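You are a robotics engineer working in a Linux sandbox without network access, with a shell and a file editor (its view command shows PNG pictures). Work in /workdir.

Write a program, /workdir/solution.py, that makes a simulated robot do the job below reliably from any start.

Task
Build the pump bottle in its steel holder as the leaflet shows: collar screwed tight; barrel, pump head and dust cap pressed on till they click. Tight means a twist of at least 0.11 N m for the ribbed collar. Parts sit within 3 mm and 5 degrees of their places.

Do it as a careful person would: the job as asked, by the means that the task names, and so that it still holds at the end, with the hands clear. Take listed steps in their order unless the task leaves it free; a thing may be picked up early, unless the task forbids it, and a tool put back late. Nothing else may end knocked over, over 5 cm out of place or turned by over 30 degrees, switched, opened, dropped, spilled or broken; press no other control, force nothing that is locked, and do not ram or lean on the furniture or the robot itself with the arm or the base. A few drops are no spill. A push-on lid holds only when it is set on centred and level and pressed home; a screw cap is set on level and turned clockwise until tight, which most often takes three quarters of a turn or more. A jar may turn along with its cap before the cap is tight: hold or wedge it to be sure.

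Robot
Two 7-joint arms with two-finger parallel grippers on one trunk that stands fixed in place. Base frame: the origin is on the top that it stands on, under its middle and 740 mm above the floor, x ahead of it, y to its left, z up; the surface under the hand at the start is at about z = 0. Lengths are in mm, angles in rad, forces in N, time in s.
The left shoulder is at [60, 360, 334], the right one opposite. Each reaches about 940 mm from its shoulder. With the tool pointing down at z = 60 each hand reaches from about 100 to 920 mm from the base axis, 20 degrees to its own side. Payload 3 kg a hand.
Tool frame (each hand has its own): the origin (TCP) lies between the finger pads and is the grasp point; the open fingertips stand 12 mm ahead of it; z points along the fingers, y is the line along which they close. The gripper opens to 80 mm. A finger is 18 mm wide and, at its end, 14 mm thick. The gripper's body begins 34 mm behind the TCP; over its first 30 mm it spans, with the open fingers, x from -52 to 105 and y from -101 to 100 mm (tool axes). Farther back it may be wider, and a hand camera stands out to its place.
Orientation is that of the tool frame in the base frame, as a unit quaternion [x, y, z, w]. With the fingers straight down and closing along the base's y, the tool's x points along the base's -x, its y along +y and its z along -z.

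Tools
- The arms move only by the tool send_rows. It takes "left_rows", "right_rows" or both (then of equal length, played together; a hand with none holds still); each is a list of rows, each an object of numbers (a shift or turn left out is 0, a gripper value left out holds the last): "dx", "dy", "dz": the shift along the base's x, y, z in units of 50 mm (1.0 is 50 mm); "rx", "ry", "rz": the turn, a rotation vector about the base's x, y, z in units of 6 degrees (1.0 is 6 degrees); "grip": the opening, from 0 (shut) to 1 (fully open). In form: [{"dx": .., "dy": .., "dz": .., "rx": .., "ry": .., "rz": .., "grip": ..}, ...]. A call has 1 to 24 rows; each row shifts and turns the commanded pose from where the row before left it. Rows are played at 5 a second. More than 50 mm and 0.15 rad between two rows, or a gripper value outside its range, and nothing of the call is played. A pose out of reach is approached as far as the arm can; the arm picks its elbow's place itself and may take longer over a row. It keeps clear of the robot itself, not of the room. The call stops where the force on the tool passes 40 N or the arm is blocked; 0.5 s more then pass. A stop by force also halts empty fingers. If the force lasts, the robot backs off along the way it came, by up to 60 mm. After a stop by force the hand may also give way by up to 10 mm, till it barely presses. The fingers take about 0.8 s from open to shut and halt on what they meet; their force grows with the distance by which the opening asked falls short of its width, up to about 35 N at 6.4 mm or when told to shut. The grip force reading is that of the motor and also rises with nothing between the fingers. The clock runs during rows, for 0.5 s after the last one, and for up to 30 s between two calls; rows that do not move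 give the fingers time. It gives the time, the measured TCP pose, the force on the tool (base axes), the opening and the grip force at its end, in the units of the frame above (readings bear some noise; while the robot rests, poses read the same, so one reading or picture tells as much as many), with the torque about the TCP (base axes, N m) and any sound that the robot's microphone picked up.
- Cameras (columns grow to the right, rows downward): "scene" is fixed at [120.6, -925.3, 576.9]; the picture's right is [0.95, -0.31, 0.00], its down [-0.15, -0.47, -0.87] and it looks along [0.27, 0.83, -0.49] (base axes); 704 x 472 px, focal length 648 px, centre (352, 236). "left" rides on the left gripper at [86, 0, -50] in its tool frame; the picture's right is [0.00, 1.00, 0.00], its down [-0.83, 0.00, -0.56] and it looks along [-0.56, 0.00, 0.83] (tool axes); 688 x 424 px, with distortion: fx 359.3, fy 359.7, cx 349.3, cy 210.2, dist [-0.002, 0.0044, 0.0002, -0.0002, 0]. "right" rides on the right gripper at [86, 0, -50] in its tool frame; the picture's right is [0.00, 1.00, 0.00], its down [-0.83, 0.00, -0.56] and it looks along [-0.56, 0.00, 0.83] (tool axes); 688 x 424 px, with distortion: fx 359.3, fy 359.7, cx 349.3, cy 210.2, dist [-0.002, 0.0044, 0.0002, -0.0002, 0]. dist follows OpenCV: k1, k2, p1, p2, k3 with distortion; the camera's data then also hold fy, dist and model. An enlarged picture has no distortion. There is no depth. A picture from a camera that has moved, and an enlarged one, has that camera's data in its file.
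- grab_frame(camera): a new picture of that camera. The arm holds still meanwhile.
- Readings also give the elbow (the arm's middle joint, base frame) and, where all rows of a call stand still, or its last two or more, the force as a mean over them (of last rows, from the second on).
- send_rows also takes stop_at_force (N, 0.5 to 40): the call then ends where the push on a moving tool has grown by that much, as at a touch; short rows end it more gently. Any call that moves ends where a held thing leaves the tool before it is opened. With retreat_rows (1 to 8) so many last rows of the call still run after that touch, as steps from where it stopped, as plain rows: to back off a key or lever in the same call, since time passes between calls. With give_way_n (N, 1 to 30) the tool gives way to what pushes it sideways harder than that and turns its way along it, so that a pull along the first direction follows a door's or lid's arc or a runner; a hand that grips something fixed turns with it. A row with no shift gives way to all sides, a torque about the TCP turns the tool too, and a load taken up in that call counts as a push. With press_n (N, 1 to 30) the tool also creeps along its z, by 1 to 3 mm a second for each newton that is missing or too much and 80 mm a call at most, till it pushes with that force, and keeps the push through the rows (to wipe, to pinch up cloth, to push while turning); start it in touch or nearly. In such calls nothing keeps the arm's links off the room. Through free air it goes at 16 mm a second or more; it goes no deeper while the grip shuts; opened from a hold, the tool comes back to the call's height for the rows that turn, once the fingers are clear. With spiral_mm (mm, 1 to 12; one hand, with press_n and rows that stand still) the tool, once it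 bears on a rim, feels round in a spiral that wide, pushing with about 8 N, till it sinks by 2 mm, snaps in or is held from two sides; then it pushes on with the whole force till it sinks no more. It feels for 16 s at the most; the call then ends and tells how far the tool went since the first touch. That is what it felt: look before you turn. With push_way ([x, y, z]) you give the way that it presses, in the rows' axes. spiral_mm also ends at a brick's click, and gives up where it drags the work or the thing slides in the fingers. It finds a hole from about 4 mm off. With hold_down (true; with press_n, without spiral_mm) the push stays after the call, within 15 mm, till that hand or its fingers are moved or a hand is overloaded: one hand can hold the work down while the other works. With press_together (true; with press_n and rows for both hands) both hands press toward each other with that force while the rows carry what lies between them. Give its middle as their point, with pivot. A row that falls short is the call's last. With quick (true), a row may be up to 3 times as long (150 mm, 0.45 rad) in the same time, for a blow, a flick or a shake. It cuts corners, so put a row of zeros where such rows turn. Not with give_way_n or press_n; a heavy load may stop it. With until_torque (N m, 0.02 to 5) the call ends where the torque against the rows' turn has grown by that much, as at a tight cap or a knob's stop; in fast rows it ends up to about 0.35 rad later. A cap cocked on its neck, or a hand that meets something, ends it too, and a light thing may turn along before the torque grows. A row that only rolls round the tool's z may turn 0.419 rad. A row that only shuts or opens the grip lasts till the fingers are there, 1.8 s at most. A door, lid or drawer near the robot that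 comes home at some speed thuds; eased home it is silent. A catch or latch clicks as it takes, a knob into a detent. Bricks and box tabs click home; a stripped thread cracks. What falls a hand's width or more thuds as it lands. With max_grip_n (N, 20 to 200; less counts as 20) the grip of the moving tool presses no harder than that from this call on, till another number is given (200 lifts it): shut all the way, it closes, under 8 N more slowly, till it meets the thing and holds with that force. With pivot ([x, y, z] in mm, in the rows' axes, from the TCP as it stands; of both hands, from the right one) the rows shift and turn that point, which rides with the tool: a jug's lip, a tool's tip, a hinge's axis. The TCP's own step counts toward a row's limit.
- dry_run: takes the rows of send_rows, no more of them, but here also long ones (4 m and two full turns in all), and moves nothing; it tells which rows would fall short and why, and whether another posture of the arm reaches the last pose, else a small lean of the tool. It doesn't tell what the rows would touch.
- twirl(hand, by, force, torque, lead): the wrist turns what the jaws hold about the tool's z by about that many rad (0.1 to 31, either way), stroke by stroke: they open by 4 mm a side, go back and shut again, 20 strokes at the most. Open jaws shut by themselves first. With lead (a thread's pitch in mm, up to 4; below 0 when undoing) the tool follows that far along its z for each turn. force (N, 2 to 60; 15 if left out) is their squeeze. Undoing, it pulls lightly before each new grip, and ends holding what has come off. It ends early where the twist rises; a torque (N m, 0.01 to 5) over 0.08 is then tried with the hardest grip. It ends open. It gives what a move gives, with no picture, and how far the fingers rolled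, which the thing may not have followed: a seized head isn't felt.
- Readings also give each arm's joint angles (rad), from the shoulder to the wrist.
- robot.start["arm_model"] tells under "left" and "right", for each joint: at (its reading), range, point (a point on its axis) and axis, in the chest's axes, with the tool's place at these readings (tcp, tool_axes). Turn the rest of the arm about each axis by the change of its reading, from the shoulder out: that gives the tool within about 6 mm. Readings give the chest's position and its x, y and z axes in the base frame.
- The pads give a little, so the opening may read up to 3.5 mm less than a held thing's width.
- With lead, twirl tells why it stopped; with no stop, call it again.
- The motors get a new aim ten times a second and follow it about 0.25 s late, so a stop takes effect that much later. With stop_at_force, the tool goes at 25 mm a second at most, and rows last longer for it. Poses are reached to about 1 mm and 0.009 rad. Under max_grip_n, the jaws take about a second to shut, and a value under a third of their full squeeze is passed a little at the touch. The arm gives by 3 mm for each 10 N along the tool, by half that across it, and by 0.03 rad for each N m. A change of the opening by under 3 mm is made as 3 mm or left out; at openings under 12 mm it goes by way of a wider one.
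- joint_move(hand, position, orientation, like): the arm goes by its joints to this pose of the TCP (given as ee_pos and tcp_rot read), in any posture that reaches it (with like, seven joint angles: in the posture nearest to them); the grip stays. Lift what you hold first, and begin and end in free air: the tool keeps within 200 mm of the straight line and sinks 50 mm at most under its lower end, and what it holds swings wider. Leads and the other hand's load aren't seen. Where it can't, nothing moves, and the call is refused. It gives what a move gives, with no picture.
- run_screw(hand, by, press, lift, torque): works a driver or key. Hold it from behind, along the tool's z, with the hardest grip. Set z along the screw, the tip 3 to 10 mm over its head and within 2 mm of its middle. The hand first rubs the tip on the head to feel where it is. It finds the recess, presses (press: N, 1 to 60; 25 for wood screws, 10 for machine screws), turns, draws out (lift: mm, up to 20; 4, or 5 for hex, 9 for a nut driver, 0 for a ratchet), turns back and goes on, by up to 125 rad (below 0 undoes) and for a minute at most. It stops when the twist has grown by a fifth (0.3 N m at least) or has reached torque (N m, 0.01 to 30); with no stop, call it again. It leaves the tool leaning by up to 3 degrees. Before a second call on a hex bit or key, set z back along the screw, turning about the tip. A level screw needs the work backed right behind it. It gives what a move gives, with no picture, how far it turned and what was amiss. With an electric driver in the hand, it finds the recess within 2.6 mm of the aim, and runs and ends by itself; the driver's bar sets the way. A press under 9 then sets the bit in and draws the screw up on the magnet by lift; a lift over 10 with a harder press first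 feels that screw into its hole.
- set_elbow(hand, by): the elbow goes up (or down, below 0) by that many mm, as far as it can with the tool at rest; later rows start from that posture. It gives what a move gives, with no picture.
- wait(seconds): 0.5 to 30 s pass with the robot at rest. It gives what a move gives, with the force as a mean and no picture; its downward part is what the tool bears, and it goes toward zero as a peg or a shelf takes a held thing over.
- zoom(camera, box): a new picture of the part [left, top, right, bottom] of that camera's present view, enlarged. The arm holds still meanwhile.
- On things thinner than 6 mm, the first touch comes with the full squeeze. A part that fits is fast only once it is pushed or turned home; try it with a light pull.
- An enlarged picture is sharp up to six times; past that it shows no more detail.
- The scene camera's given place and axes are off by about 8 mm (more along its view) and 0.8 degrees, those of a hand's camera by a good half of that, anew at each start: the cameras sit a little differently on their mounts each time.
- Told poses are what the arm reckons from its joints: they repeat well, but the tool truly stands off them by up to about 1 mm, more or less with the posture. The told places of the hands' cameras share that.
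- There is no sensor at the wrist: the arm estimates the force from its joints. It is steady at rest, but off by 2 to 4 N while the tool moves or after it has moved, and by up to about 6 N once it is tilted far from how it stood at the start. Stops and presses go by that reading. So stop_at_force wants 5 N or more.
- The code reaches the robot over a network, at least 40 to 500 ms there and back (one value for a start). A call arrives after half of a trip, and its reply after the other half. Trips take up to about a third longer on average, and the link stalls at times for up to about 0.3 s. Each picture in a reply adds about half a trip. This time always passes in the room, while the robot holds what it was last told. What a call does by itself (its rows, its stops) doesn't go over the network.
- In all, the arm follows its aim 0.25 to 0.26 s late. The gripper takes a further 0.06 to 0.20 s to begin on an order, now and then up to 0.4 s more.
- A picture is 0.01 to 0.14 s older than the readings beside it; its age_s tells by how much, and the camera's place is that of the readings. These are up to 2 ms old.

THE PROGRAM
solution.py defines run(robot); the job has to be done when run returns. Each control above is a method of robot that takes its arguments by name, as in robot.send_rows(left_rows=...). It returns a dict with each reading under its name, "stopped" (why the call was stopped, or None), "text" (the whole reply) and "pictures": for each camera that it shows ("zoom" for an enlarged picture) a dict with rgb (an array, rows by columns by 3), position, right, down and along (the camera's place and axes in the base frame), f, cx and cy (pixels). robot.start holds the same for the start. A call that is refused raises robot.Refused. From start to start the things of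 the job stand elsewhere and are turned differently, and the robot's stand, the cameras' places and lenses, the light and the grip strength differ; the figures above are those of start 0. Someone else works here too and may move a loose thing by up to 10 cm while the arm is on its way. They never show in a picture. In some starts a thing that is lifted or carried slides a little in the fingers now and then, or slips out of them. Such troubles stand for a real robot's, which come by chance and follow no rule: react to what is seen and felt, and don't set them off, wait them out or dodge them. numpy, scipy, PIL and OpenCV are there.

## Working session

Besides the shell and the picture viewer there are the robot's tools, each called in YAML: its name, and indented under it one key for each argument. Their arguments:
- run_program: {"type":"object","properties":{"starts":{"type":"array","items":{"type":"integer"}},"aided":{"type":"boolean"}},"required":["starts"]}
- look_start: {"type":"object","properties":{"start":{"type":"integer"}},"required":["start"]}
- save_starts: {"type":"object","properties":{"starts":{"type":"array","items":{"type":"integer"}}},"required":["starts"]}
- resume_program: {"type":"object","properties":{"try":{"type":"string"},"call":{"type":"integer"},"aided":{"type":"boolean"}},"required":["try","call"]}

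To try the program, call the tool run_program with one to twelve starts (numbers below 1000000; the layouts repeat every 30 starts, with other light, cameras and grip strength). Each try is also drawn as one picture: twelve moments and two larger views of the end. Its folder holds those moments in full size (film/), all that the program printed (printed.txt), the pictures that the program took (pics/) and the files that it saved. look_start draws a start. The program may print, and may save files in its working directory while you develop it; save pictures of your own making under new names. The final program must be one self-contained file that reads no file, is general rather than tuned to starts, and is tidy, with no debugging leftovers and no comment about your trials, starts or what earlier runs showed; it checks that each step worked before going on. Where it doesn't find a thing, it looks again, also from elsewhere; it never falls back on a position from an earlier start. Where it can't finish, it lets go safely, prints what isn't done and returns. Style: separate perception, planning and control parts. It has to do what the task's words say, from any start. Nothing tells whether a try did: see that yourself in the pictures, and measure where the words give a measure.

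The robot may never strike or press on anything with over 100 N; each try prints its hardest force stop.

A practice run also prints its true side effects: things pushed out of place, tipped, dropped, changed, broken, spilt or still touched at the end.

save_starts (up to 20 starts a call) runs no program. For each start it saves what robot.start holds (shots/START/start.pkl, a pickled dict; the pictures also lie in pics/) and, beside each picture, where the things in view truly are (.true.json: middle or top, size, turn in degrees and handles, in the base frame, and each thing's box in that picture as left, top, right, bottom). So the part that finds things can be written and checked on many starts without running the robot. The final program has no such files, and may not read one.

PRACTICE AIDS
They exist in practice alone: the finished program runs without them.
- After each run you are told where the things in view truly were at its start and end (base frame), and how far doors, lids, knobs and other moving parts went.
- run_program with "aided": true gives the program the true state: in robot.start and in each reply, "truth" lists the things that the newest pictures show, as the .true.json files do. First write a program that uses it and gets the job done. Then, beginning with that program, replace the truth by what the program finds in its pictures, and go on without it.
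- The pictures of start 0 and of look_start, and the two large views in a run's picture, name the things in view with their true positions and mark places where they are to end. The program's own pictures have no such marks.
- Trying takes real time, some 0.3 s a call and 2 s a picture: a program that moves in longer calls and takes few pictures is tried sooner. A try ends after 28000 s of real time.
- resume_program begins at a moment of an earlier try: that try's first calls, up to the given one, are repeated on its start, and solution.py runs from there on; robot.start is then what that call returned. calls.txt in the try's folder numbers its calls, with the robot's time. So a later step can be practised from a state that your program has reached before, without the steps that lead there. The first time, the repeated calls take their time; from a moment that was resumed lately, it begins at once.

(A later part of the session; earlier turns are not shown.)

```bash
cd /workdir; cat src/20_planning.py
```

```text
# ======================================================================================
# Planning
# ======================================================================================

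CAMERA_PLACE = np.array([86.0, 0.0, -50.0])
CAMERA_AXES = np.array([[0.0, 1.0, 0.0], [-0.8274, 0.0, -0.5615], [-0.5615, 0.0, 0.8274]])
FULL_OPENING = 80.0
FINGERTIP = 12.0
HOLDING_OPENING = 64.0      # of the hand that comes to hold the barrel
STROKE = 24.0               # degrees by which the collar is turned at a time while it is held


@dataclass
class Pose:
    """A pose of a hand. Tilt 0 points the fingers straight down and 90 levels them, camera on
    top; roll then leans the hand over one finger; yaw turns the whole about the vertical."""
    position: np.ndarray
    yaw: float
    tilt: float = 0.0
    roll: float = 0.0

    @cached_property
    def axes(self):
        turn = Rotation.from_euler("ZXY", (self.yaw, self.roll, self.tilt), degrees=True)
        return turn.as_matrix() * (-1, 1, -1)

    @classmethod
    def of(cls, position, axes):
        yaw, roll, tilt = Rotation.from_matrix(axes * (-1, 1, -1)).as_euler("ZXY", degrees=True)
        return cls(np.asarray(position, float), yaw, tilt, roll)

    @classmethod
    def looking_at(cls, point, yaw, tilt, distance):
        pose = cls(point, yaw, tilt)
        return pose.moved(-pose.axes @ (distance * CAMERA_AXES[2] + CAMERA_PLACE))

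    def place(self, local):
        return self.position + local @ self.axes.T

    def moved(self, shift):
        return replace(self, position=self.position + shift)

    def at_height(self, z):
        return self.moved((z - self.position[2]) * UP)

    def turned(self, angle):
        return replace(self, yaw=self.yaw + angle)

    def toward(self, other, step, angle):
        """Even steps of at most `step` mm and `angle` degrees that end at the other pose."""
        shift = other.position - self.position
        angles = np.array([self.yaw, self.tilt, self.roll])
        turn = np.array([other.yaw, other.tilt, other.roll]) - angles
        count = int(max(np.linalg.norm(shift) / step, np.linalg.norm(turn) / angle) + 0.999) or 1
        return [Pose(self.position + s * shift, *(angles + s * turn))
                for s in np.arange(1, count + 1) / count]


class Load(Thing):
    """A held part, in the axes of the tool."""

    @classmethod
    def of(cls, thing, pose):
        return cls(thing.kind, (thing.base - pose.position) @ pose.axes, thing.axis @ pose.axes)

    def thing(self, pose):
        return Thing(self.kind, pose.place(self.base), pose.axes @ self.axis)

    def carrier(self, base, yaw, lean=0.0):
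        """The hand's pose that brings the part's base to a point, leaning by the given angle."""
        pose = Pose(base, yaw, lean + np.degrees(np.arctan2(self.axis[0], -self.axis[2])))
        return pose.moved(-pose.axes @ self.base)


def box_skin(x, y, z, step):
    """Points on the faces of a box."""
    grid = np.stack(np.meshgrid(*(np.linspace(a, b, int(np.ceil(abs(b - a) / step)) + 1)
                                  for a, b in (x, y, z))), -1).reshape(-1, 3)
    return grid[((grid == grid.min(0)) | (grid == grid.max(0))).any(1)]


def with_margin(points, margin):
    return np.c_[points, np.full(len(points), margin)]


class Hand:
    """The gripper's shape: points in tool axes, each with the room (mm) it wants around it."""
    BODY = np.vstack([
        with_margin(box_skin((-19, 19), (-102, 102), (-45, -34), 9), 2),     # palm
        with_margin(box_skin((-26, 26), (-102, 102), (-104, -45), 11), 3),
        with_margin(box_skin((-53, -26), (-17, 17), (-80, -43), 9), 2),      # plug
        with_margin(box_skin((73, 96), (-22, 22), (-70, -50), 9), 2),        # camera
        with_margin(box_skin((80, 108), (-22, 22), (-85, -62), 9), 2),
        with_margin(box_skin((26, 80), (-10, 10), (-98, -72), 11), 3),
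        with_margin(box_skin((-44, 44), (-100, 90), (-155, -106), 16), 6),   # flange
        with_margin(box_skin((-42, 42), (-42, 42), (-290, -155), 22), 12)])
    PAD = box_skin((-10, 10), (0, 14), (-6, FINGERTIP), 5)
    SHANK = np.vstack([box_skin((-10.5, 10.5), (5, 20), (-18, -6), 7),
                       box_skin((-10.5, 10.5), (8, 28), (-34, -18), 7)])

    @classmethod
    def skin(cls, opening):
        finger = np.vstack([cls.PAD, cls.SHANK]) + opening / 2 * Y
        return np.vstack([with_margin(np.vstack([finger, finger * (1, -1, 1)]), 0), cls.BODY])

    @classmethod
    def finger_hulls(cls, opening):
        return [(part + opening / 2 * Y) * (1.1, side, 1.1)
                for part in (cls.PAD, cls.SHANK) for side in (-1, 1)]


class Chain:
    """The joints of one arm."""

    def __init__(self, model, chest, chest_axes):
        self.home, self.limits = np.array(model["at"]), np.array(model["range"])
        self.points = chest + np.array(model["point"]) @ chest_axes
        self.axes = unit(np.array(model["axis"]) @ chest_axes)
        self.tcp = chest + np.array(model["tcp"]) @ chest_axes
        self.tool = (np.array(model["tool_axes"]) @ chest_axes).T
        self.shoulder = self.points[0]
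        self.plain = np.array([self.home[0], 0.2, 0.0, 2.1, 0.0, 0.9, self.limits[6].mean()])
        tcp, tool, _, axes = self.forward(self.plain[None])
        self.ahead, self.senses = bearing(tcp[0] - self.shoulder), np.sign(axes[0, :, 2])
        self.plain_yaw = Pose.of(tcp[0], tool[0]).yaw

    def swing_to(self, pose):
        """How far the plain posture must be turned at the shoulder to face a pose."""
        return wrap(bearing(pose.place(-200 * UP) - self.shoulder) - self.ahead)

    def unwound(self, pose, last_joint=None):
        """The same pose, with a yaw that counts the wrist's turns from the middle of its range:
        for the given angle of the last joint, or else for one that is within that range."""
        yaw = self.plain_yaw + self.swing_to(pose)
        if last_joint is not None:
            yaw += self.senses[6] * np.degrees(last_joint - self.plain[6])
        return replace(pose, yaw=yaw + wrap(pose.yaw - yaw))

    def forward(self, angles):
        """For many postures: the tool's place and axes, and each joint's point and axis."""
        turn, shift = np.tile(np.eye(3), (len(angles), 1, 1)), np.zeros((len(angles), 3))
        points, axes = [], []
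        for point, axis, angle in zip(self.points, self.axes, (angles - self.home).T):
            points.append(turn @ point + shift)
            axes.append(turn @ axis)
            turn = turn @ Rotation.from_rotvec(angle[:, None] * axis).as_matrix()
            shift = points[-1] - turn @ point
        return turn @ self.tcp + shift, turn @ self.tool, np.stack(points, 1), np.stack(axes, 1)

    def seeds(self, poses):
        """Plain postures, elbow up, that are turned toward the poses."""
        angles = np.tile(self.plain, (len(poses), 1))
        for row, pose in zip(angles, poses):
            swing = self.swing_to(pose)
            row[0] += self.senses[0] * np.radians(swing)
            row[6] += self.senses[6] * np.radians(wrap(pose.yaw - swing - self.plain_yaw))
        return angles

    def solve(self, poses, angles=None, spare=0.12):
        """Postures for the poses, `spare` rad clear of the joints' ends, and which ones exist."""
        low, high = self.limits[:, 0] + spare, self.limits[:, 1] - spare
        high[3], low[3] = self.limits[3, 1] - 0.04, 0.5
        angles = np.clip(self.seeds(poses) if angles is None else angles, low, high)
        places, turns = np.array([p.position for p in poses]), np.array([p.axes for p in poses])
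        free = np.ones(angles.shape)
        for _ in range(40):
            tcp, tool, points, axes = self.forward(angles)
            error = np.c_[(places - tcp) / 300,
                          Rotation.from_matrix(turns @ tool.transpose(0, 2, 1)).as_rotvec()]
            done = np.abs(error).max(1) < 2e-3
            if done.all():
                break
            slopes = np.concatenate([np.cross(axes, tcp[:, None] - points) / 300, axes], -1)
            free[:] = 1
            for _ in range(2):
                used = slopes * free[..., None]
                gram = used.transpose(0, 2, 1) @ used + 2e-3 * np.eye(6)
                step = (used @ np.linalg.solve(gram, error[..., None]))[..., 0]
                free *= ~(((angles <= low) & (step < 0)) | ((angles >= high) & (step > 0)))
            step /= np.maximum(np.abs(step).max(1, keepdims=True) / 0.35, 1)
            angles = np.clip(angles + step, low, high)
        return angles, done

    def skin(self, angles):
        """Balls (middle and radius) that cover forearm and wrist in each posture."""
        _, _, points, axes = self.forward(angles)
        elbow, wrist, across = points[:, 3], points[:, 5], axes[:, 5]
        balls = [(elbow + s * (wrist - elbow), 70 if s < 0.6 else 60) for s in (0.2, 0.4, 0.6, 0.8, 1)]
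        balls += [(wrist + s * (elbow - wrist) + 85 * across, 50) for s in (0, 0.15, 0.3)]
        return np.stack([with_margin(*ball) for ball in balls], 1)


@dataclass
class World:
    """What is known about the table, and how much room it leaves."""
    columns: list                                   # the robot's feet and trunk: (top, radius)
    board: Board = field(default_factory=lambda: Board(np.zeros(3), Y, np.full(2, np.inf)))
    leaflet: Leaflet = None
    things: dict = field(default_factory=dict)      # by kind
    mounted: tuple = ()                             # the kinds that are on the bottle
    reached: tuple = ()                             # the kinds that have ever been brought there

    @property
    def stack(self):
        return [self.things[kind] for kind in (HOLDER,) + self.mounted]

    def seated(self, kind, loose=False):
        """Where a part belongs; `loose`: where it stands before it is pressed or screwed."""
        stack = self.stack
        below = stack[min(STEPS.index(kind), len(stack) - 1)]
        return Thing(kind, np.r_[below.base[:2], stack[0].base[2] + kind.seat + loose * kind.rest])

    def seat_gap(self, thing):
        """How far a part stands over its seat; infinite if it is not upright on the bottle."""
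        offset = thing.base - self.seated(thing.kind).base
        on = thing.lean < 5 and np.hypot(*offset[:2]) < 3 and -2 < offset[2] < thing.kind.rest + 2.5
        return offset[2] if on else np.inf

    def mount(self, top):
        """Notes that a part is the topmost one on the bottle, with all earlier ones under it."""
        under = STEPS[:STEPS.index(top.kind)]
        for kind in under[len(self.mounted):]:
            self.things[kind] = Thing(kind, top.base + (kind.seat - top.kind.seat) * UP)
        self.things[top.kind], self.mounted = top, under + (top.kind,)

    def headroom(self, skin):
        """The least height of a skin's points over the table and the board."""
        beside = self.board.outside(skin[..., :3])
        over = np.hypot(np.maximum(beside, 0), np.maximum(skin[..., 2] - BOARD_TOP, 0))
        over += np.minimum(np.maximum(beside, skin[..., 2] - BOARD_TOP), 0)
        return (np.minimum(over, skin[..., 2]) - skin[..., 3]).min(-1)

    def room(self, skin, without=()):
        """The least distance from a skin's points to what stands on the table."""
        points, gaps = skin[..., :3], []
        for top, radius in self.columns:
            aside = np.linalg.norm(points[..., :2] - top[:2], axis=-1) - radius
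            gaps.append(np.maximum(aside, points[..., 2] - top[2]))
        if self.leaflet is not None:
            gaps.append(self.leaflet.distance(points) - 2)
        low, high = points.reshape(-1, 3).min(0) - 160, points.reshape(-1, 3).max(0) + 160
        gaps += [thing.distance(points) for kind, thing in self.things.items()
                 if kind not in without and ((thing.base > low) & (thing.base < high)).all()]
        return (np.min(gaps, 0) - skin[..., 3]).min(-1)

    def air(self, skin, without=()):
        """The same, but also to all that may be on the bottle without having been seen there."""
        gaps = [self.seated(kind, loose=True).distance(skin[..., :3]) - skin[..., 3]
                for kind in self.reached if kind not in without]
        return np.min([self.room(skin, without)] + [gap.min(-1) for gap in gaps], 0)


def posed(skin, poses):
    return np.stack([np.c_[pose.place(skin[:, :3]), skin[:, 3]] for pose in poses])


@dataclass
class Grasp:
    pose: Pose
    opening: float
    merit: float


class Planner:
    """Chooses poses and paths for one arm that are within its reach and clear of the world."""

    def __init__(self, world, chain):
        self.world, self.chain = world, chain

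    def reachable(self, poses):
        """Which poses the arm can take with its wrist and forearm clear."""
        if not poses:
            return np.zeros(0, bool)
        angles, found = self.chain.solve(poses)
        links = self.chain.skin(angles)
        return found & (self.world.room(links) > 0) & (self.world.headroom(links) > 0)

    def turn(self, start, goal):
        """By how many degrees the hand has to turn, given how far the wrist goes."""
        return self.chain.unwound(goal).yaw - start.yaw

    def routes(self, start, goal, opening, load=None):
        """Ways to a goal: up, across at a free height and down."""
        skin, without = Hand.skin(opening), ()
        if load is not None:
            skin = np.vstack([skin, with_margin(load.skin(), 0)])
            without = (load.kind,)
        turn = self.turn(start, goal)
        for turn in (turn, turn - np.copysign(360, turn))[:1 + (abs(turn) > 150)]:
            end, found = replace(goal, yaw=start.yaw + turn), 0
            for z in np.arange(min(start.position[2], goal.position[2]), 520, 20):
                a, b = (pose.at_height(max(z, pose.position[2])) for pose in (start, end))
                swept = posed(skin, [a] + a.toward(b, 20, 10))
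                if (self.world.headroom(swept).min() > 20
                        and self.world.air(swept, without).min() > 14):
                    if found % 5 == 0:
                        yield [a, b, end]
                    found += 1
                    if found > 5:
                        break

    def viewpoints(self, point, start, opening, earlier=(), subject=()):
        """Poses from which the camera sees a point well, from another side than `earlier` ones."""
        poses = [Pose.looking_at(point, start.yaw + turn, tilt, distance)
                 for turn in range(-180, 180, 30) for tilt in (0, -15, 20, 35)
                 for distance in (175, 225, 290, 370)]
        cost = np.array([np.linalg.norm(pose.position - start.position) / 8
                         + np.linalg.norm(pose.position - point) / 4
                         + abs(self.turn(start, pose)) / 6 + abs(pose.tilt) / 2 for pose in poses])
        sights = np.array([pose.place(CAMERA_PLACE) - point for pose in poses])
        for pose in earlier:
            cost += 4 * np.maximum(42 - angle_between(sights, pose.place(CAMERA_PLACE) - point), 0)
        rays = point + unit(sights)[:, None] * np.arange(20, 170, 12)[:, None]
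        for kind, thing in self.world.things.items():
            if kind not in subject:
                cost += 6 * np.clip(15 - thing.distance(rays).min(1), 0, 25)
        order = np.argsort(cost)
        skin = Hand.skin(opening)
        for k in order[self.reachable([poses[k] for k in order])]:
            swept = posed(skin, [poses[k]])
            if self.world.air(swept)[0] > 18 and self.world.headroom(swept)[0] > 50:
                yield poses[k]

    def clearance(self, pose, opening, thing):
        """The room that a hand has on its way straight down to a part that it is to hold."""
        swept = posed(Hand.skin(opening), [pose.moved(rise * UP) for rise in (0, 10, 24, 45, 80)])
        if self.world.headroom(swept[0]) < 1.8 or thing.distance(swept[:3, :, :3]).min() < 1.8:
            return -1.0
        return self.world.room(swept, (thing.kind,)).min()

    def rate(self, poses, thing):
        """The grasps that are possible at the poses, with as wide an opening as there is room for."""
        grasps = []
        for pose, within in zip(poses, self.reachable(poses)):
            for play in (7.0, 4.5, 2.5) if within else ():
                opening = thing.kind.girth + 2 * play
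                room = self.clearance(pose, opening, thing)
                if room > min(play, 4.0) - 1.5:
                    grasps.append(Grasp(pose, opening, min(room, 12.0) + 2 * play))
                    break
        return grasps

    def top_grasps(self, thing, start, shunned=None):
        """Grasps straight from above for an upright part, the best first. Given a `shunned` yaw,
        only those that close across it."""
        yaws = [yaw for yaw in start.yaw + np.arange(-180, 180, 10)
                if shunned is None or abs((yaw - shunned) % 180 - 90) < 16]
        grasps = self.rate([Pose(thing.at(thing.kind.hold), yaw) for yaw in yaws], thing)
        return sorted(grasps, key=lambda g: abs(self.turn(start, g.pose)) / 40 - g.merit)

    def slanted_grasps(self, thing, start):
        """Grasps for a part that leans, lies or stands out of the way, each with the lean that
        the part has in that hand's upright plane."""
        kind = thing.kind
        if 8 < thing.lean < 172:
            sides = [(bearing(thing.axis), thing.lean), (bearing(thing.axis) + 180, -thing.lean)]
        else:
            sides = [(start.yaw + turn, sign * 180 * (thing.lean > 90))
                     for turn in range(-180, 180, 20) for sign in ((1, -1) if thing.lean > 90 else (1,))]
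        step, rolls = (5 if len(sides) == 2 else 10), (0,)
        if abs(thing.lean - 90) < 8:
            rolls = (0, -10, 10, -18, 18)
        poses, leans = [], {}
        for (yaw, lean), tilt, roll in product(sides, range(-40, 61, step), rolls):
            pose = Pose(thing.at(kind.waist), yaw, tilt, roll)
            for back in (0, 2, 4, 6, 8, 10):
                drawn = pose.moved(-back * pose.axes[:, 2])
                skin = posed(Hand.skin(kind.girth + 9), [drawn])
                if self.world.headroom(skin)[0] > 2.5 and thing.distance(skin[0, :, :3]).min() > 2.5:
                    poses.append(drawn)
                    leans[id(drawn)] = lean
                    break
        return [(grasp, leans[id(grasp.pose)]) for grasp in self.rate(poses, thing)]

    def free_spots(self, kind, near):
        """Places on the board where a part may be put down, the best first."""
        world = self.world
        spots = table_grid(20.0).reshape(-1, 3)
        spots = spots[world.board.outside(spots) < -kind.radius - 20]
        room = world.room(with_margin(spots + 10 * UP, kind.radius)[:, None], (kind,))
        reach = np.linalg.norm((spots - self.chain.shoulder)[:, :2], axis=1)
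        holder = np.linalg.norm(spots - world.things[HOLDER].base, axis=1)
        merit = (np.minimum(room, 60) + np.minimum(holder, 140) / 3 - np.linalg.norm(spots - near, axis=1) / 30
                 - np.maximum(np.abs(reach - 550) - 130, 0))
        chosen = []
        for k in np.argsort(-merit):
            if room[k] > 18 and all(level_distance(spots[k], spot) > 45 for spot in chosen):
                chosen.append(spots[k])
        return chosen[:8]

    def landings(self, load, spots, start, lean=0.0):
        """Poses that put a held part down on one of the spots with the given lean."""
        kind = load.kind
        for spot in spots:
            poses = []
            for turn in range(-180, 180, 20):
                pose = load.carrier(spot, start.yaw + turn, lean)
                thing = load.thing(pose)
                lowest = thing.base[2] - kind.depth(thing.axis)
                poses.append(pose.moved(np.r_[(spot - thing.middle)[:2], spot[2] - lowest]))
            poses.sort(key=lambda pose: abs(self.turn(start, pose)))
            for pose, within in zip(poses, self.reachable(poses)):
                if within and self.clearance(pose, kind.girth + 12, load.thing(pose)) > 8:
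                    yield pose

    def transfers(self, thing, start, spots, righting=True):
        """Ways to bring a part to a free spot, as a grasp and the lean to put it down with.
        With `righting` it is stood up; one that is upside down is laid on its side first."""
        kind, options = thing.kind, []
        slack = 0.5 * np.degrees(np.arctan2(kind.footing, kind.height / 2))
        for grasp, lean in self.slanted_grasps(thing, start):
            load = Load.of(thing, grasp.pose)
            goal = np.copysign(90, lean) * (abs(lean) > 135) if righting else lean
            for left in np.arange(0, slack + 0.1, 4.0) * np.sign(lean):
                pose = load.carrier(np.zeros(3), 0.0, goal + left)
                floor = -kind.depth(load.thing(pose).axis)
                skin = posed(Hand.skin(kind.girth + 12), [pose])[0]
                if (skin[:, 2] - skin[:, 3]).min() - floor > 2.5 and abs(pose.tilt) < 66:
                    cost = (abs(left) + max(abs(pose.tilt), abs(grasp.pose.tilt)) / 5
                            + abs(grasp.pose.roll) / 2 - grasp.merit)
                    options.append((cost, grasp, load, goal + left))
                    break
        for _, grasp, load, lean in sorted(options, key=lambda option: option[0])[:12]:
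            if next(self.landings(load, spots, grasp.pose, lean), None) is not None:
                yield grasp, lean

    def can_right(self, thing, spots):
        return next(self.transfers(thing, Pose(thing.base, 0.0), spots), None) is not None

    def bottle_yaws(self, load, goal, start):
        """The yaws at which the hand has room to bring its load onto the bottle, nearest first."""
        poses = sorted((load.carrier(goal, start.yaw + turn) for turn in range(-180, 180, 30)),
                       key=lambda pose: abs(self.turn(start, pose)))
        rooms = self.world.room(posed(Hand.skin(load.kind.girth + 14), poses),
                                (HOLDER,) + self.world.mounted)
        return [pose.yaw for pose, good in zip(poses, self.reachable(poses) & (rooms > 6)) if good]

    def lookouts(self, start, height):
        """Poses high over the table that are near to where the hand is, the nearest first."""
        above = start.at_height(max(height, start.position[2]))
        poses = [above] + [replace(above.moved(distance * heading(angle)), tilt=0.0, roll=0.0)
                           for distance in (80, 180) for angle in range(0, 360, 45)]
        return [above] + [pose for pose, within in zip(poses[1:], self.reachable(poses[1:])) if within]

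    def postures(self, way):
        """Postures, plain and twisted, that can follow a way: for each the room that it leaves
        and its angles at both ends."""
        world, limits = self.world, self.chain.limits
        spread = np.array([0.9, 0.7, 1.2, 0.5, 2.7, 1.5, 3.0])
        angles = self.chain.seeds(way[:1]) + spread * np.random.default_rng(0).uniform(-1, 1, (40, 7))
        angles = np.vstack([self.chain.seeds(way[:1]), angles])
        merit, first = np.full(len(angles), 20.0), None
        for pose in way:
            before = angles
            angles, found = self.chain.solve([pose] * len(angles), angles)
            if first is None:
                first = angles
            else:
                found &= np.abs(angles - before).max(1) < 0.7
            links = self.chain.skin(angles)
            spare = np.minimum(angles - limits[:, 0], limits[:, 1] - angles) + 0.15 * np.eye(7)[3]
            gap = np.minimum(world.room(links), world.headroom(links) + 5)
            merit = np.minimum(merit, np.where(found, np.minimum(gap, 60 * spare.min(1)), -1))
            merit, first, angles = (values[merit > 2] for values in (merit, first, angles))
            if not len(merit):
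                return []
        merit -= 8 * np.abs(angles[:, 2]) + np.abs(angles[:, 4])
        distinct = []
        for k in np.argsort(-merit):
            if all(np.abs(first[k] - first[other]).max() > 0.3 for other in distinct):
                distinct.append(k)
        return [(merit[k], first[k], angles[k]) for k in distinct]

    def side_holds(self):
        """Ways out from the grasps round the barrel, each with the room that it leaves."""
        world = self.world
        for yaw, (tilt, height) in product(range(-180, 180, 15), ((-70, 57), (88, 45))):
            outward = heading(yaw) * np.sign(tilt)
            pose = Pose(world.things[BARREL].at(height) + 6 * outward, yaw, tilt)
            back = pose.moved(10 * outward + 25 * UP)
            way = [pose] + [back.moved(rise * UP) for rise in (0, 70, 140, 210, 280)]
            swept = posed(Hand.skin(HOLDING_OPENING), way)
            room = world.room(swept, world.mounted).min()
            if room > 4 and world.headroom(swept).min() > 2:
                yield way, room


def choose_carriers(planners, thing, spots):
    """Which arms can bring a part to a free spot, and whether upright; the best way first."""
    for righting in (True, False):
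        options = []
        for side, planner in planners.items():
            for grasp, _ in islice(planner.transfers(thing, Pose(thing.base, 0.0), spots, righting), 1):
                awkward = abs(grasp.pose.tilt) / 3 * (thing.lean < 45) + abs(grasp.pose.roll) / 3
                options.append((awkward + 3 * (side != "left") - grasp.merit, side))
        yield from ((side, righting) for _, side in sorted(options))


@dataclass
class Stance:
    """How one arm comes to the bottle: a way from the grasp outward, and its posture out there."""
    side: str
    way: list
    posture: np.ndarray
    merit: float
    hand: np.ndarray
    links: np.ndarray


def gap_between(balls, others):
    distance = np.linalg.norm(balls[:, None, :3] - others[None, :, :3], axis=-1)
    return (distance - balls[:, None, 3] - others[None, :, 3]).min()


def plan_tightening(planners):
    """Pairs of stances in which one arm holds the barrel while the other turns the collar by
    a stroke, the roomiest first."""
    def stances(side, way, room, hand, checked):
        chain = planners[side].chain
        return [Stance(side, way, far, merit + min(room, 15), hand, chain.skin(near[None])[0])
                for merit, near, far in planners[side].postures(checked)]

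    world, holds, turns = planners["left"].world, [], []
    for way, room in planners["left"].side_holds():
        hand = posed(Hand.skin(HOLDING_OPENING), way[:1])[0]
        holds.append((cKDTree(hand[:, :3]), [stances(side, way, room, hand, way) for side in planners]))
    for yaw in np.arange(-180, 180, 15) + STROKE / 2:
        pose = Pose(world.things[COLLAR].at(COLLAR.hold + 3), yaw)
        way = [pose, pose.moved(100 * UP), pose.moved(200 * UP)]
        swept = [pose.turned(-STROKE * s) for s in (1, 0.5, 0)]
        hand = posed(Hand.skin(COLLAR.girth + 14)[::2], swept).reshape(-1, 4)
        room = world.room(hand, world.mounted)
        if room > 4:
            turns.append((hand, [stances(side, way, room, hand, [swept[0]] + way) for side in planners]))
    plans = []
    for (tree, holders), (hand, turners) in product(holds, turns):
        gap = (tree.query(hand[:, :3], distance_upper_bound=40)[0] - hand[:, 3]).min() - 3
        for k in range(2) if gap > 3 else ():
            options = []
            for holder, turner in product(holders[k], turners[1 - k][:3]):
                arms = min(gap_between(holder.links, turner.links), gap_between(holder.links, hand[::3]),
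                           gap_between(turner.links, holder.hand[::5]))
                merit = holder.merit + turner.merit + min(gap, 10) / 2 + min(arms, 30) / 3
                if arms > 10:
                    options.append((merit + 3 * (turner.side == "left"), holder, turner))
            plans += sorted(options, key=lambda option: -option[0])[:1]
    return [plan[1:] for plan in sorted(plans, key=lambda plan: -plan[0])]
```

```bash
cd /workdir; sed -n 1,345p src/30_control.py
```

```text
# ======================================================================================
# Control
# ======================================================================================

STILL = {"dz": 0.0}
TCP = np.zeros(3)
SEATED = 2.0                # mm by which a part that is in place may seem to stand too high
PARKING = {"left": Pose(np.array([430.0, 380.0, 420.0]), 10.0),
           "right": Pose(np.array([400.0, -750.0, 400.0]), -45.0)}


class Setback(Exception):
    """A move or a check went wrong; after a new look the step can be tried again."""


class Link:
    """The robot, and its newest readings."""

    def __init__(self, robot):
        self.robot, self.readings = robot, dict(robot.start)

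    def call(self, name, **arguments):
        try:
            reply = getattr(self.robot, name)(**arguments)
        except self.robot.Refused as refusal:
            raise Setback(f"{name} was refused: {refusal}") from refusal
        if "clock" in reply:
            self.readings.update(reply)
        return reply


class Arm:
    """One arm with its hand and its camera."""

    def __init__(self, link, side, planner):
        self.link, self.side, self.planner = link, side, planner
        self.lens, self.mount, self.calibrated = link.readings["pictures"][side], Mount(), False
        self.load = None

    def read(self, name):
        return np.array(self.link.readings[f"{self.side}_{name}"], float)

    @property
    def pose(self):
        pose = Pose.of(self.read("ee_pos"), Rotation.from_quat(self.read("tcp_rot")).as_matrix())
        return self.planner.chain.unwound(pose, self.read("joint angles")[6])

    @property
    def opening(self):
        return float(self.read("opening"))

    def rows(self, way, step, angle):
        """Rows that lead from where the hand is through the poses of a way."""
        rows, here = [], self.pose
        here = replace(here, yaw=way[0].yaw + wrap(here.yaw - way[0].yaw))
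        for goal in way:
            for pose in here.toward(goal, step, angle):
                turn = Rotation.from_matrix(pose.axes @ here.axes.T).as_rotvec(degrees=True)
                values = np.r_[(pose.position - here.position) / 50, turn / 6].tolist()
                rows.append(dict(zip(("dx", "dy", "dz", "rx", "ry", "rz"), values)))
                here = pose
        return rows

    def play(self, rows, **options):
        """Plays rows until they end or something stops them, and gives the last reply."""
        for first in range(0, len(rows), 24):
            reply = self.link.call("send_rows", **{f"{self.side}_rows": rows[first:first + 24]}, **options)
            if reply["stopped"]:
                break
        if self.load is not None and self.opening < self.load.kind.least_width - 5:
            kind, self.load = self.load.kind, None
            raise Setback(f"the {kind.name} has left the fingers")
        return reply

    def can_follow(self, way):
        rows = self.rows(way, 200, 45)
        return len(rows) <= 24 and "every row is in reach" in self.link.call(
            "dry_run", **{f"{self.side}_rows": rows})["text"]

    def move(self, *way, step=40.0):
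        """Goes through free air."""
        for way in (way, way[-1:]):
            stopped = self.play(self.rows(way, step, 8.0))["stopped"]
            if stopped:
                break
            if np.linalg.norm(self.pose.position - way[-1].position) < 5:
                return
        raise Setback(f"the {self.side} hand did not get through: {stopped}")

    def rise(self, height):
        self.move(self.pose.moved(height * UP), step=20)

    def shift(self, way, step, **options):
        count = int(np.linalg.norm(way) / step) + 1
        return self.play([dict(zip(("dx", "dy", "dz"), (way / 50 / count).tolist()))] * count, **options)

    def line_up(self, target, within, point=TCP):
        """Lowers a point of the tool to a target. The arm's sideways error is taken out on the
        last millimetres, while the joints keep moving and do not stick."""
        for _ in range(4):
            for height in (12, 8, 4, 0):
                self.shift(target + height * UP - self.pose.place(point), 12 if height == 12 else 3)
                if height < 8 and level_distance(self.pose.place(point), target) < within:
                    return

    def travel(self, goal, onward=()):
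        """Goes to a pose, from which the poses `onward` must be in reach too, by a free route.
        Tells whether there was one."""
        for lifted, over, end in self.planner.routes(self.pose, goal, self.opening, self.load):
            if self.can_follow([lifted, over, end] + [pose.turned(end.yaw - goal.yaw) for pose in onward]):
                if lifted.position[2] > self.pose.position[2] + 3:
                    self.move(lifted, step=25)
                self.move(lifted, over, step=40 if self.load is None else 30)
                if end.position[2] < over.position[2] - 1:
                    self.move(end, step=18)
                return True
        return False

    def travel_to_any(self, poses, limit=12):
        for pose in islice(poses, limit):
            if self.travel(pose):
                return pose
        raise Setback(f"the {self.side} hand finds no way")

    def swing(self, pose, posture=None):
        """Goes by the joints to a pose high over the table."""
        if posture is None:
            posture = self.planner.chain.solve([pose])[0][0]
        if self.pose.position[2] < 330:
            self.travel_to_any(self.planner.lookouts(self.pose, 340), limit=17)
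        self.link.call("joint_move", hand=self.side, position=pose.position.tolist(), like=posture.tolist(),
                       orientation=Rotation.from_matrix(pose.axes).as_quat().tolist())
        if np.linalg.norm(self.pose.position - pose.position) > 10:
            raise Setback(f"the {self.side} hand did not get through")

    def park(self):
        if np.linalg.norm(self.pose.position - PARKING[self.side].position) > 20:
            self.swing(PARKING[self.side])

    def feel(self, way, step=2.0, force=7.0):
        """Moves slowly until it touches something, and tells how much of the way is left."""
        goal = self.pose.position + way
        for _ in range(3):
            before = self.pose.position
            stopped = self.shift(way, step, stop_at_force=force)["stopped"]
            way = unit(way) * ((goal - self.pose.position) @ unit(way))
            if not stopped or np.linalg.norm(self.pose.position - before) < 4:
                return np.linalg.norm(way) * bool(stopped)
        return np.linalg.norm(way)

    def feel_down(self, point, floor, **options):
        """Lowers a point of the tool until something is touched or the point is 4 mm under the
        floor, and tells how high over the floor it then is."""
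        self.feel((floor - 4 - self.pose.place(point)[2]) * UP, **options)
        return self.pose.place(point)[2] - floor

    def press(self, force, rows=6, **options):
        return self.play([STILL] * rows, press_n=force, **options)

    def grip(self, opening):
        self.play([{"grip": min(opening / FULL_OPENING, 1.0)}])

    def release(self, opening):
        self.load = None
        self.grip(opening)

    def view(self, picture):
        pose = self.pose
        hidden = [pose.place(hull) for hull in Hand.finger_hulls(self.opening)]
        return View(picture, self.mount, hidden, self.planner.world.board)

    def picture(self):
        return self.view(self.link.call("grab_frame", camera=self.side)["pictures"][self.side])

    def close_up(self, point, reach):
        """An enlarged picture of what lies within `reach` of a point."""
        lens = self.lens
        size = np.array(lens["rgb"].shape[1::-1])
        local = CAMERA_AXES @ ((point - self.pose.position) @ self.pose.axes - CAMERA_PLACE)
        half = size / size[1] * np.clip(lens["f"] * (reach + 6) / local[2], size[1] / 12, size[1] / 2)
        middle = np.clip(lens["f"] * local[:2] / local[2] + (lens["cx"], lens["cy"]), half, size - half)
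        box = np.round(np.r_[middle - half, middle + half]).astype(int).tolist()
        return self.view(self.link.call("zoom", camera=self.side, box=box)["pictures"]["zoom"])


class Watch:
    """Keeps the world up to date by looking."""
    # From where the board is surveyed: offset along it, yaw, tilt and distance.
    VANTAGES = ((150, 0, 15, 400), (-130, 0, 15, 400), (-150, -80, 0, 400), (80, -90, 30, 400),
                (150, -170, 15, 430), (-110, -150, 10, 430))
    # The order in which parts are told apart: the most distinct first.
    ORDER = (FOOT, PISTON, COLLAR, HEAD, RING, PUMP, BARREL, CAP)

    def __init__(self, world, arms):
        self.world, self.arms = world, arms
        self.finders = {kind: Finder(kind) for kind in (HOLDER, RING) + STEPS}
        self.candidates = {}

    def find_board(self, arm):
        for y, yaw in ((-170, 0), (-420, -30), (100, 20)):
            arm.swing(Pose(np.array([330.0, y, 480.0]), yaw, 25))
            view = arm.picture()
            if not arm.calibrated:
                arm.mount.grey = learn_grey(view)
            board = find_board([view])
            if board is not None:
                return view, board
        raise Setback("the board is not to be seen")

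    def survey(self, thorough=False):
        """Finds the board, the leaflet, the holder and the loose parts, and gives the views."""
        world, arm = self.world, self.arms["left"]
        self.arms["right"].park()
        arm.release(FULL_OPENING)
        view, board = self.find_board(arm)
        world.board, views = world.board if arm.calibrated else board, [view]
        for along, yaw, tilt, distance in self.VANTAGES:
            aim = board.middle + along * (1.5 if thorough else 1.0) * board.length
            if arm.travel(Pose.looking_at(aim, yaw + 20 * thorough, tilt, distance + 40 * thorough)):
                views.append(arm.picture())
        if not arm.calibrated:
            points = calibrate(arm.mount, views)
            world.board = find_board(views) or board
            world.leaflet = find_leaflet(points, world.board)
        for view in views:
            view.board = world.board
        self.find_holder(views)
        self.find_parts(views, thorough)
        if not arm.calibrated:
            self.calibrate(arm, views)
        return views

    def find_holder(self, views):
        world = self.world
        spots = possible_spots(views, world.board, world.leaflet)
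        found = find_candidates(self.finders[HOLDER], views, spots, world.board.levels, [], 0.2)
        if not found or found[0].score < 0.15:
            raise Setback("the holder is not to be seen")
        base = np.r_[found[0].base[:2], world.board.levels(found[0].base, 0.0)[0]]
        if HOLDER not in world.things:
            world.things[HOLDER] = Thing(HOLDER, base)
        shift = base - world.things[HOLDER].base
        if np.linalg.norm(shift) > 4:
            for thing in world.stack:
                thing.base = thing.base + shift

    def find_parts(self, views, thorough):
        world, holder = self.world, self.world.things[HOLDER]
        spots = possible_spots(views, world.board, world.leaflet, holder)
        known, levels = world.stack, partial(world.board.levels, holder=holder)
        for kind in (kind for kind in self.ORDER if kind not in world.mounted):
            found = find_candidates(self.finders[kind], views, spots, levels, known, 0.12 if thorough else 0.3)
            self.candidates[kind] = found
            world.things.pop(kind, None)
            if found:
                world.things[kind] = found[0]
                known += [found[0]] if found[0].score > kind.least_score else []

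    def inspect_bottle(self):
        """Finds out which is the topmost part on the bottle."""
        world = self.world
        for kind in reversed(world.reached):
            elsewhere = world.things.get(kind)
            if elsewhere is None or elsewhere.score < 1.3 * kind.least_score or world.seat_gap(elsewhere) < 9:
                if self.seat_gap(kind) < np.inf:
                    return
        world.mounted = ()

    def seat_gap(self, kind):
        """Looks how far a part stands over its seat; infinite if it is not seen on the bottle."""
        guess = self.world.seated(kind)
        seen = self.examine(self.arms["left"], replace(guess, base=guess.at(kind.rest / 3)), least_colour=-1)
        gap = np.inf if seen is None else self.world.seat_gap(seen)
        if gap < np.inf:
            self.world.mount(seen)
        return gap

    def close_ups(self, arm, thing, count):
        """Enlarged pictures of a part from different sides."""
        poses, views = [], []
        for _ in range(count):
            poses.append(arm.travel_to_any(arm.planner.viewpoints(
                thing.middle, arm.pose, arm.opening, poses, (thing.kind,))))
            views.append(arm.close_up(thing.middle, np.hypot(thing.kind.height / 2, thing.kind.radius) + 4))
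        return views

    def calibrate(self, arm, earlier=()):
        holder = self.world.things[HOLDER]
        views = self.close_ups(arm, holder, 4)
        arm.mount.grey = learn_grey_from_wood(views)
        holder = calibrate_on(arm.mount, list(earlier) + views, self.finders[HOLDER], holder)
        arm.calibrated = True
        if not self.world.reached and arm.side == "left":
            self.world.things[HOLDER] = holder

    def examine(self, arm, thing, least_colour=0.15):
        """The part's pose from close by, or None if it is not about where it was thought to be."""
        kind, finder = thing.kind, self.finders[thing.kind]
        views = self.close_ups(arm, thing, 2)
        starts = [thing]
        if thing.lean > 45:
            starts.append(Thing(kind, thing.at(kind.height), -thing.axis))
        seen = max((finder.tumble(views, start, 3.0, 0.2 if start.lean > 10 else 0.08) for start in starts), key=lambda t: t.score)
        if seen.lean < 5:
            seen = finder.refine(views, Thing(kind, seen.middle - kind.height / 2 * UP), np.eye(3))
            ground = self.world.board.levels(seen.base, 0.0)[0]
            if abs(seen.base[2] - ground) < 2.0:
                seen = finder.slide(views, Thing(kind, np.r_[seen.base[:2], ground]), 1.0)
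        colour = finder.colour_score(views, seen.base[None], seen.axis[None])[0]
        self.note("examine", thing, seen, colour)
        return seen if seen.score > kind.least_score and colour > least_colour else None

    def note(self, *things):
        pass

    def locate(self, arm, kind):
        """Looks at the places where a loose part may be until it is found."""
        guesses = [self.world.things[kind]] if kind in self.world.things else []
        for guess in guesses + self.candidates.pop(kind, [])[1:3]:
            seen = self.examine(arm, guess)
            if seen is not None:
                self.world.things[kind] = seen
                return seen
        raise Setback(f"the {kind.name} is not where it was looked for")

    def still_there(self, arm, thing):
        """A last look from where the hand is: the pose of a part that has not moved, or None."""
        view = arm.close_up(thing.middle, np.hypot(thing.kind.height / 2, thing.kind.radius) + 4)
        if arm.load is not None:
            view.hidden.append(arm.load.thing(arm.pose).skin())
        if view.sample(view.rgb, thing.skin())[1].mean() < 0.4:
            return thing
        finder = self.finders[thing.kind]
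        seen = finder.slide([view], thing, 2.0)
        self.note("still", thing, seen, 0)
        if seen.score < 0.7 * thing.kind.least_score or np.linalg.norm(seen.base - thing.base) > 3:
            return None
        return seen

    def check_load(self, arm):
        """How the held part sits in the fingers."""
        pose = arm.pose
        held = arm.load.thing(pose)
```

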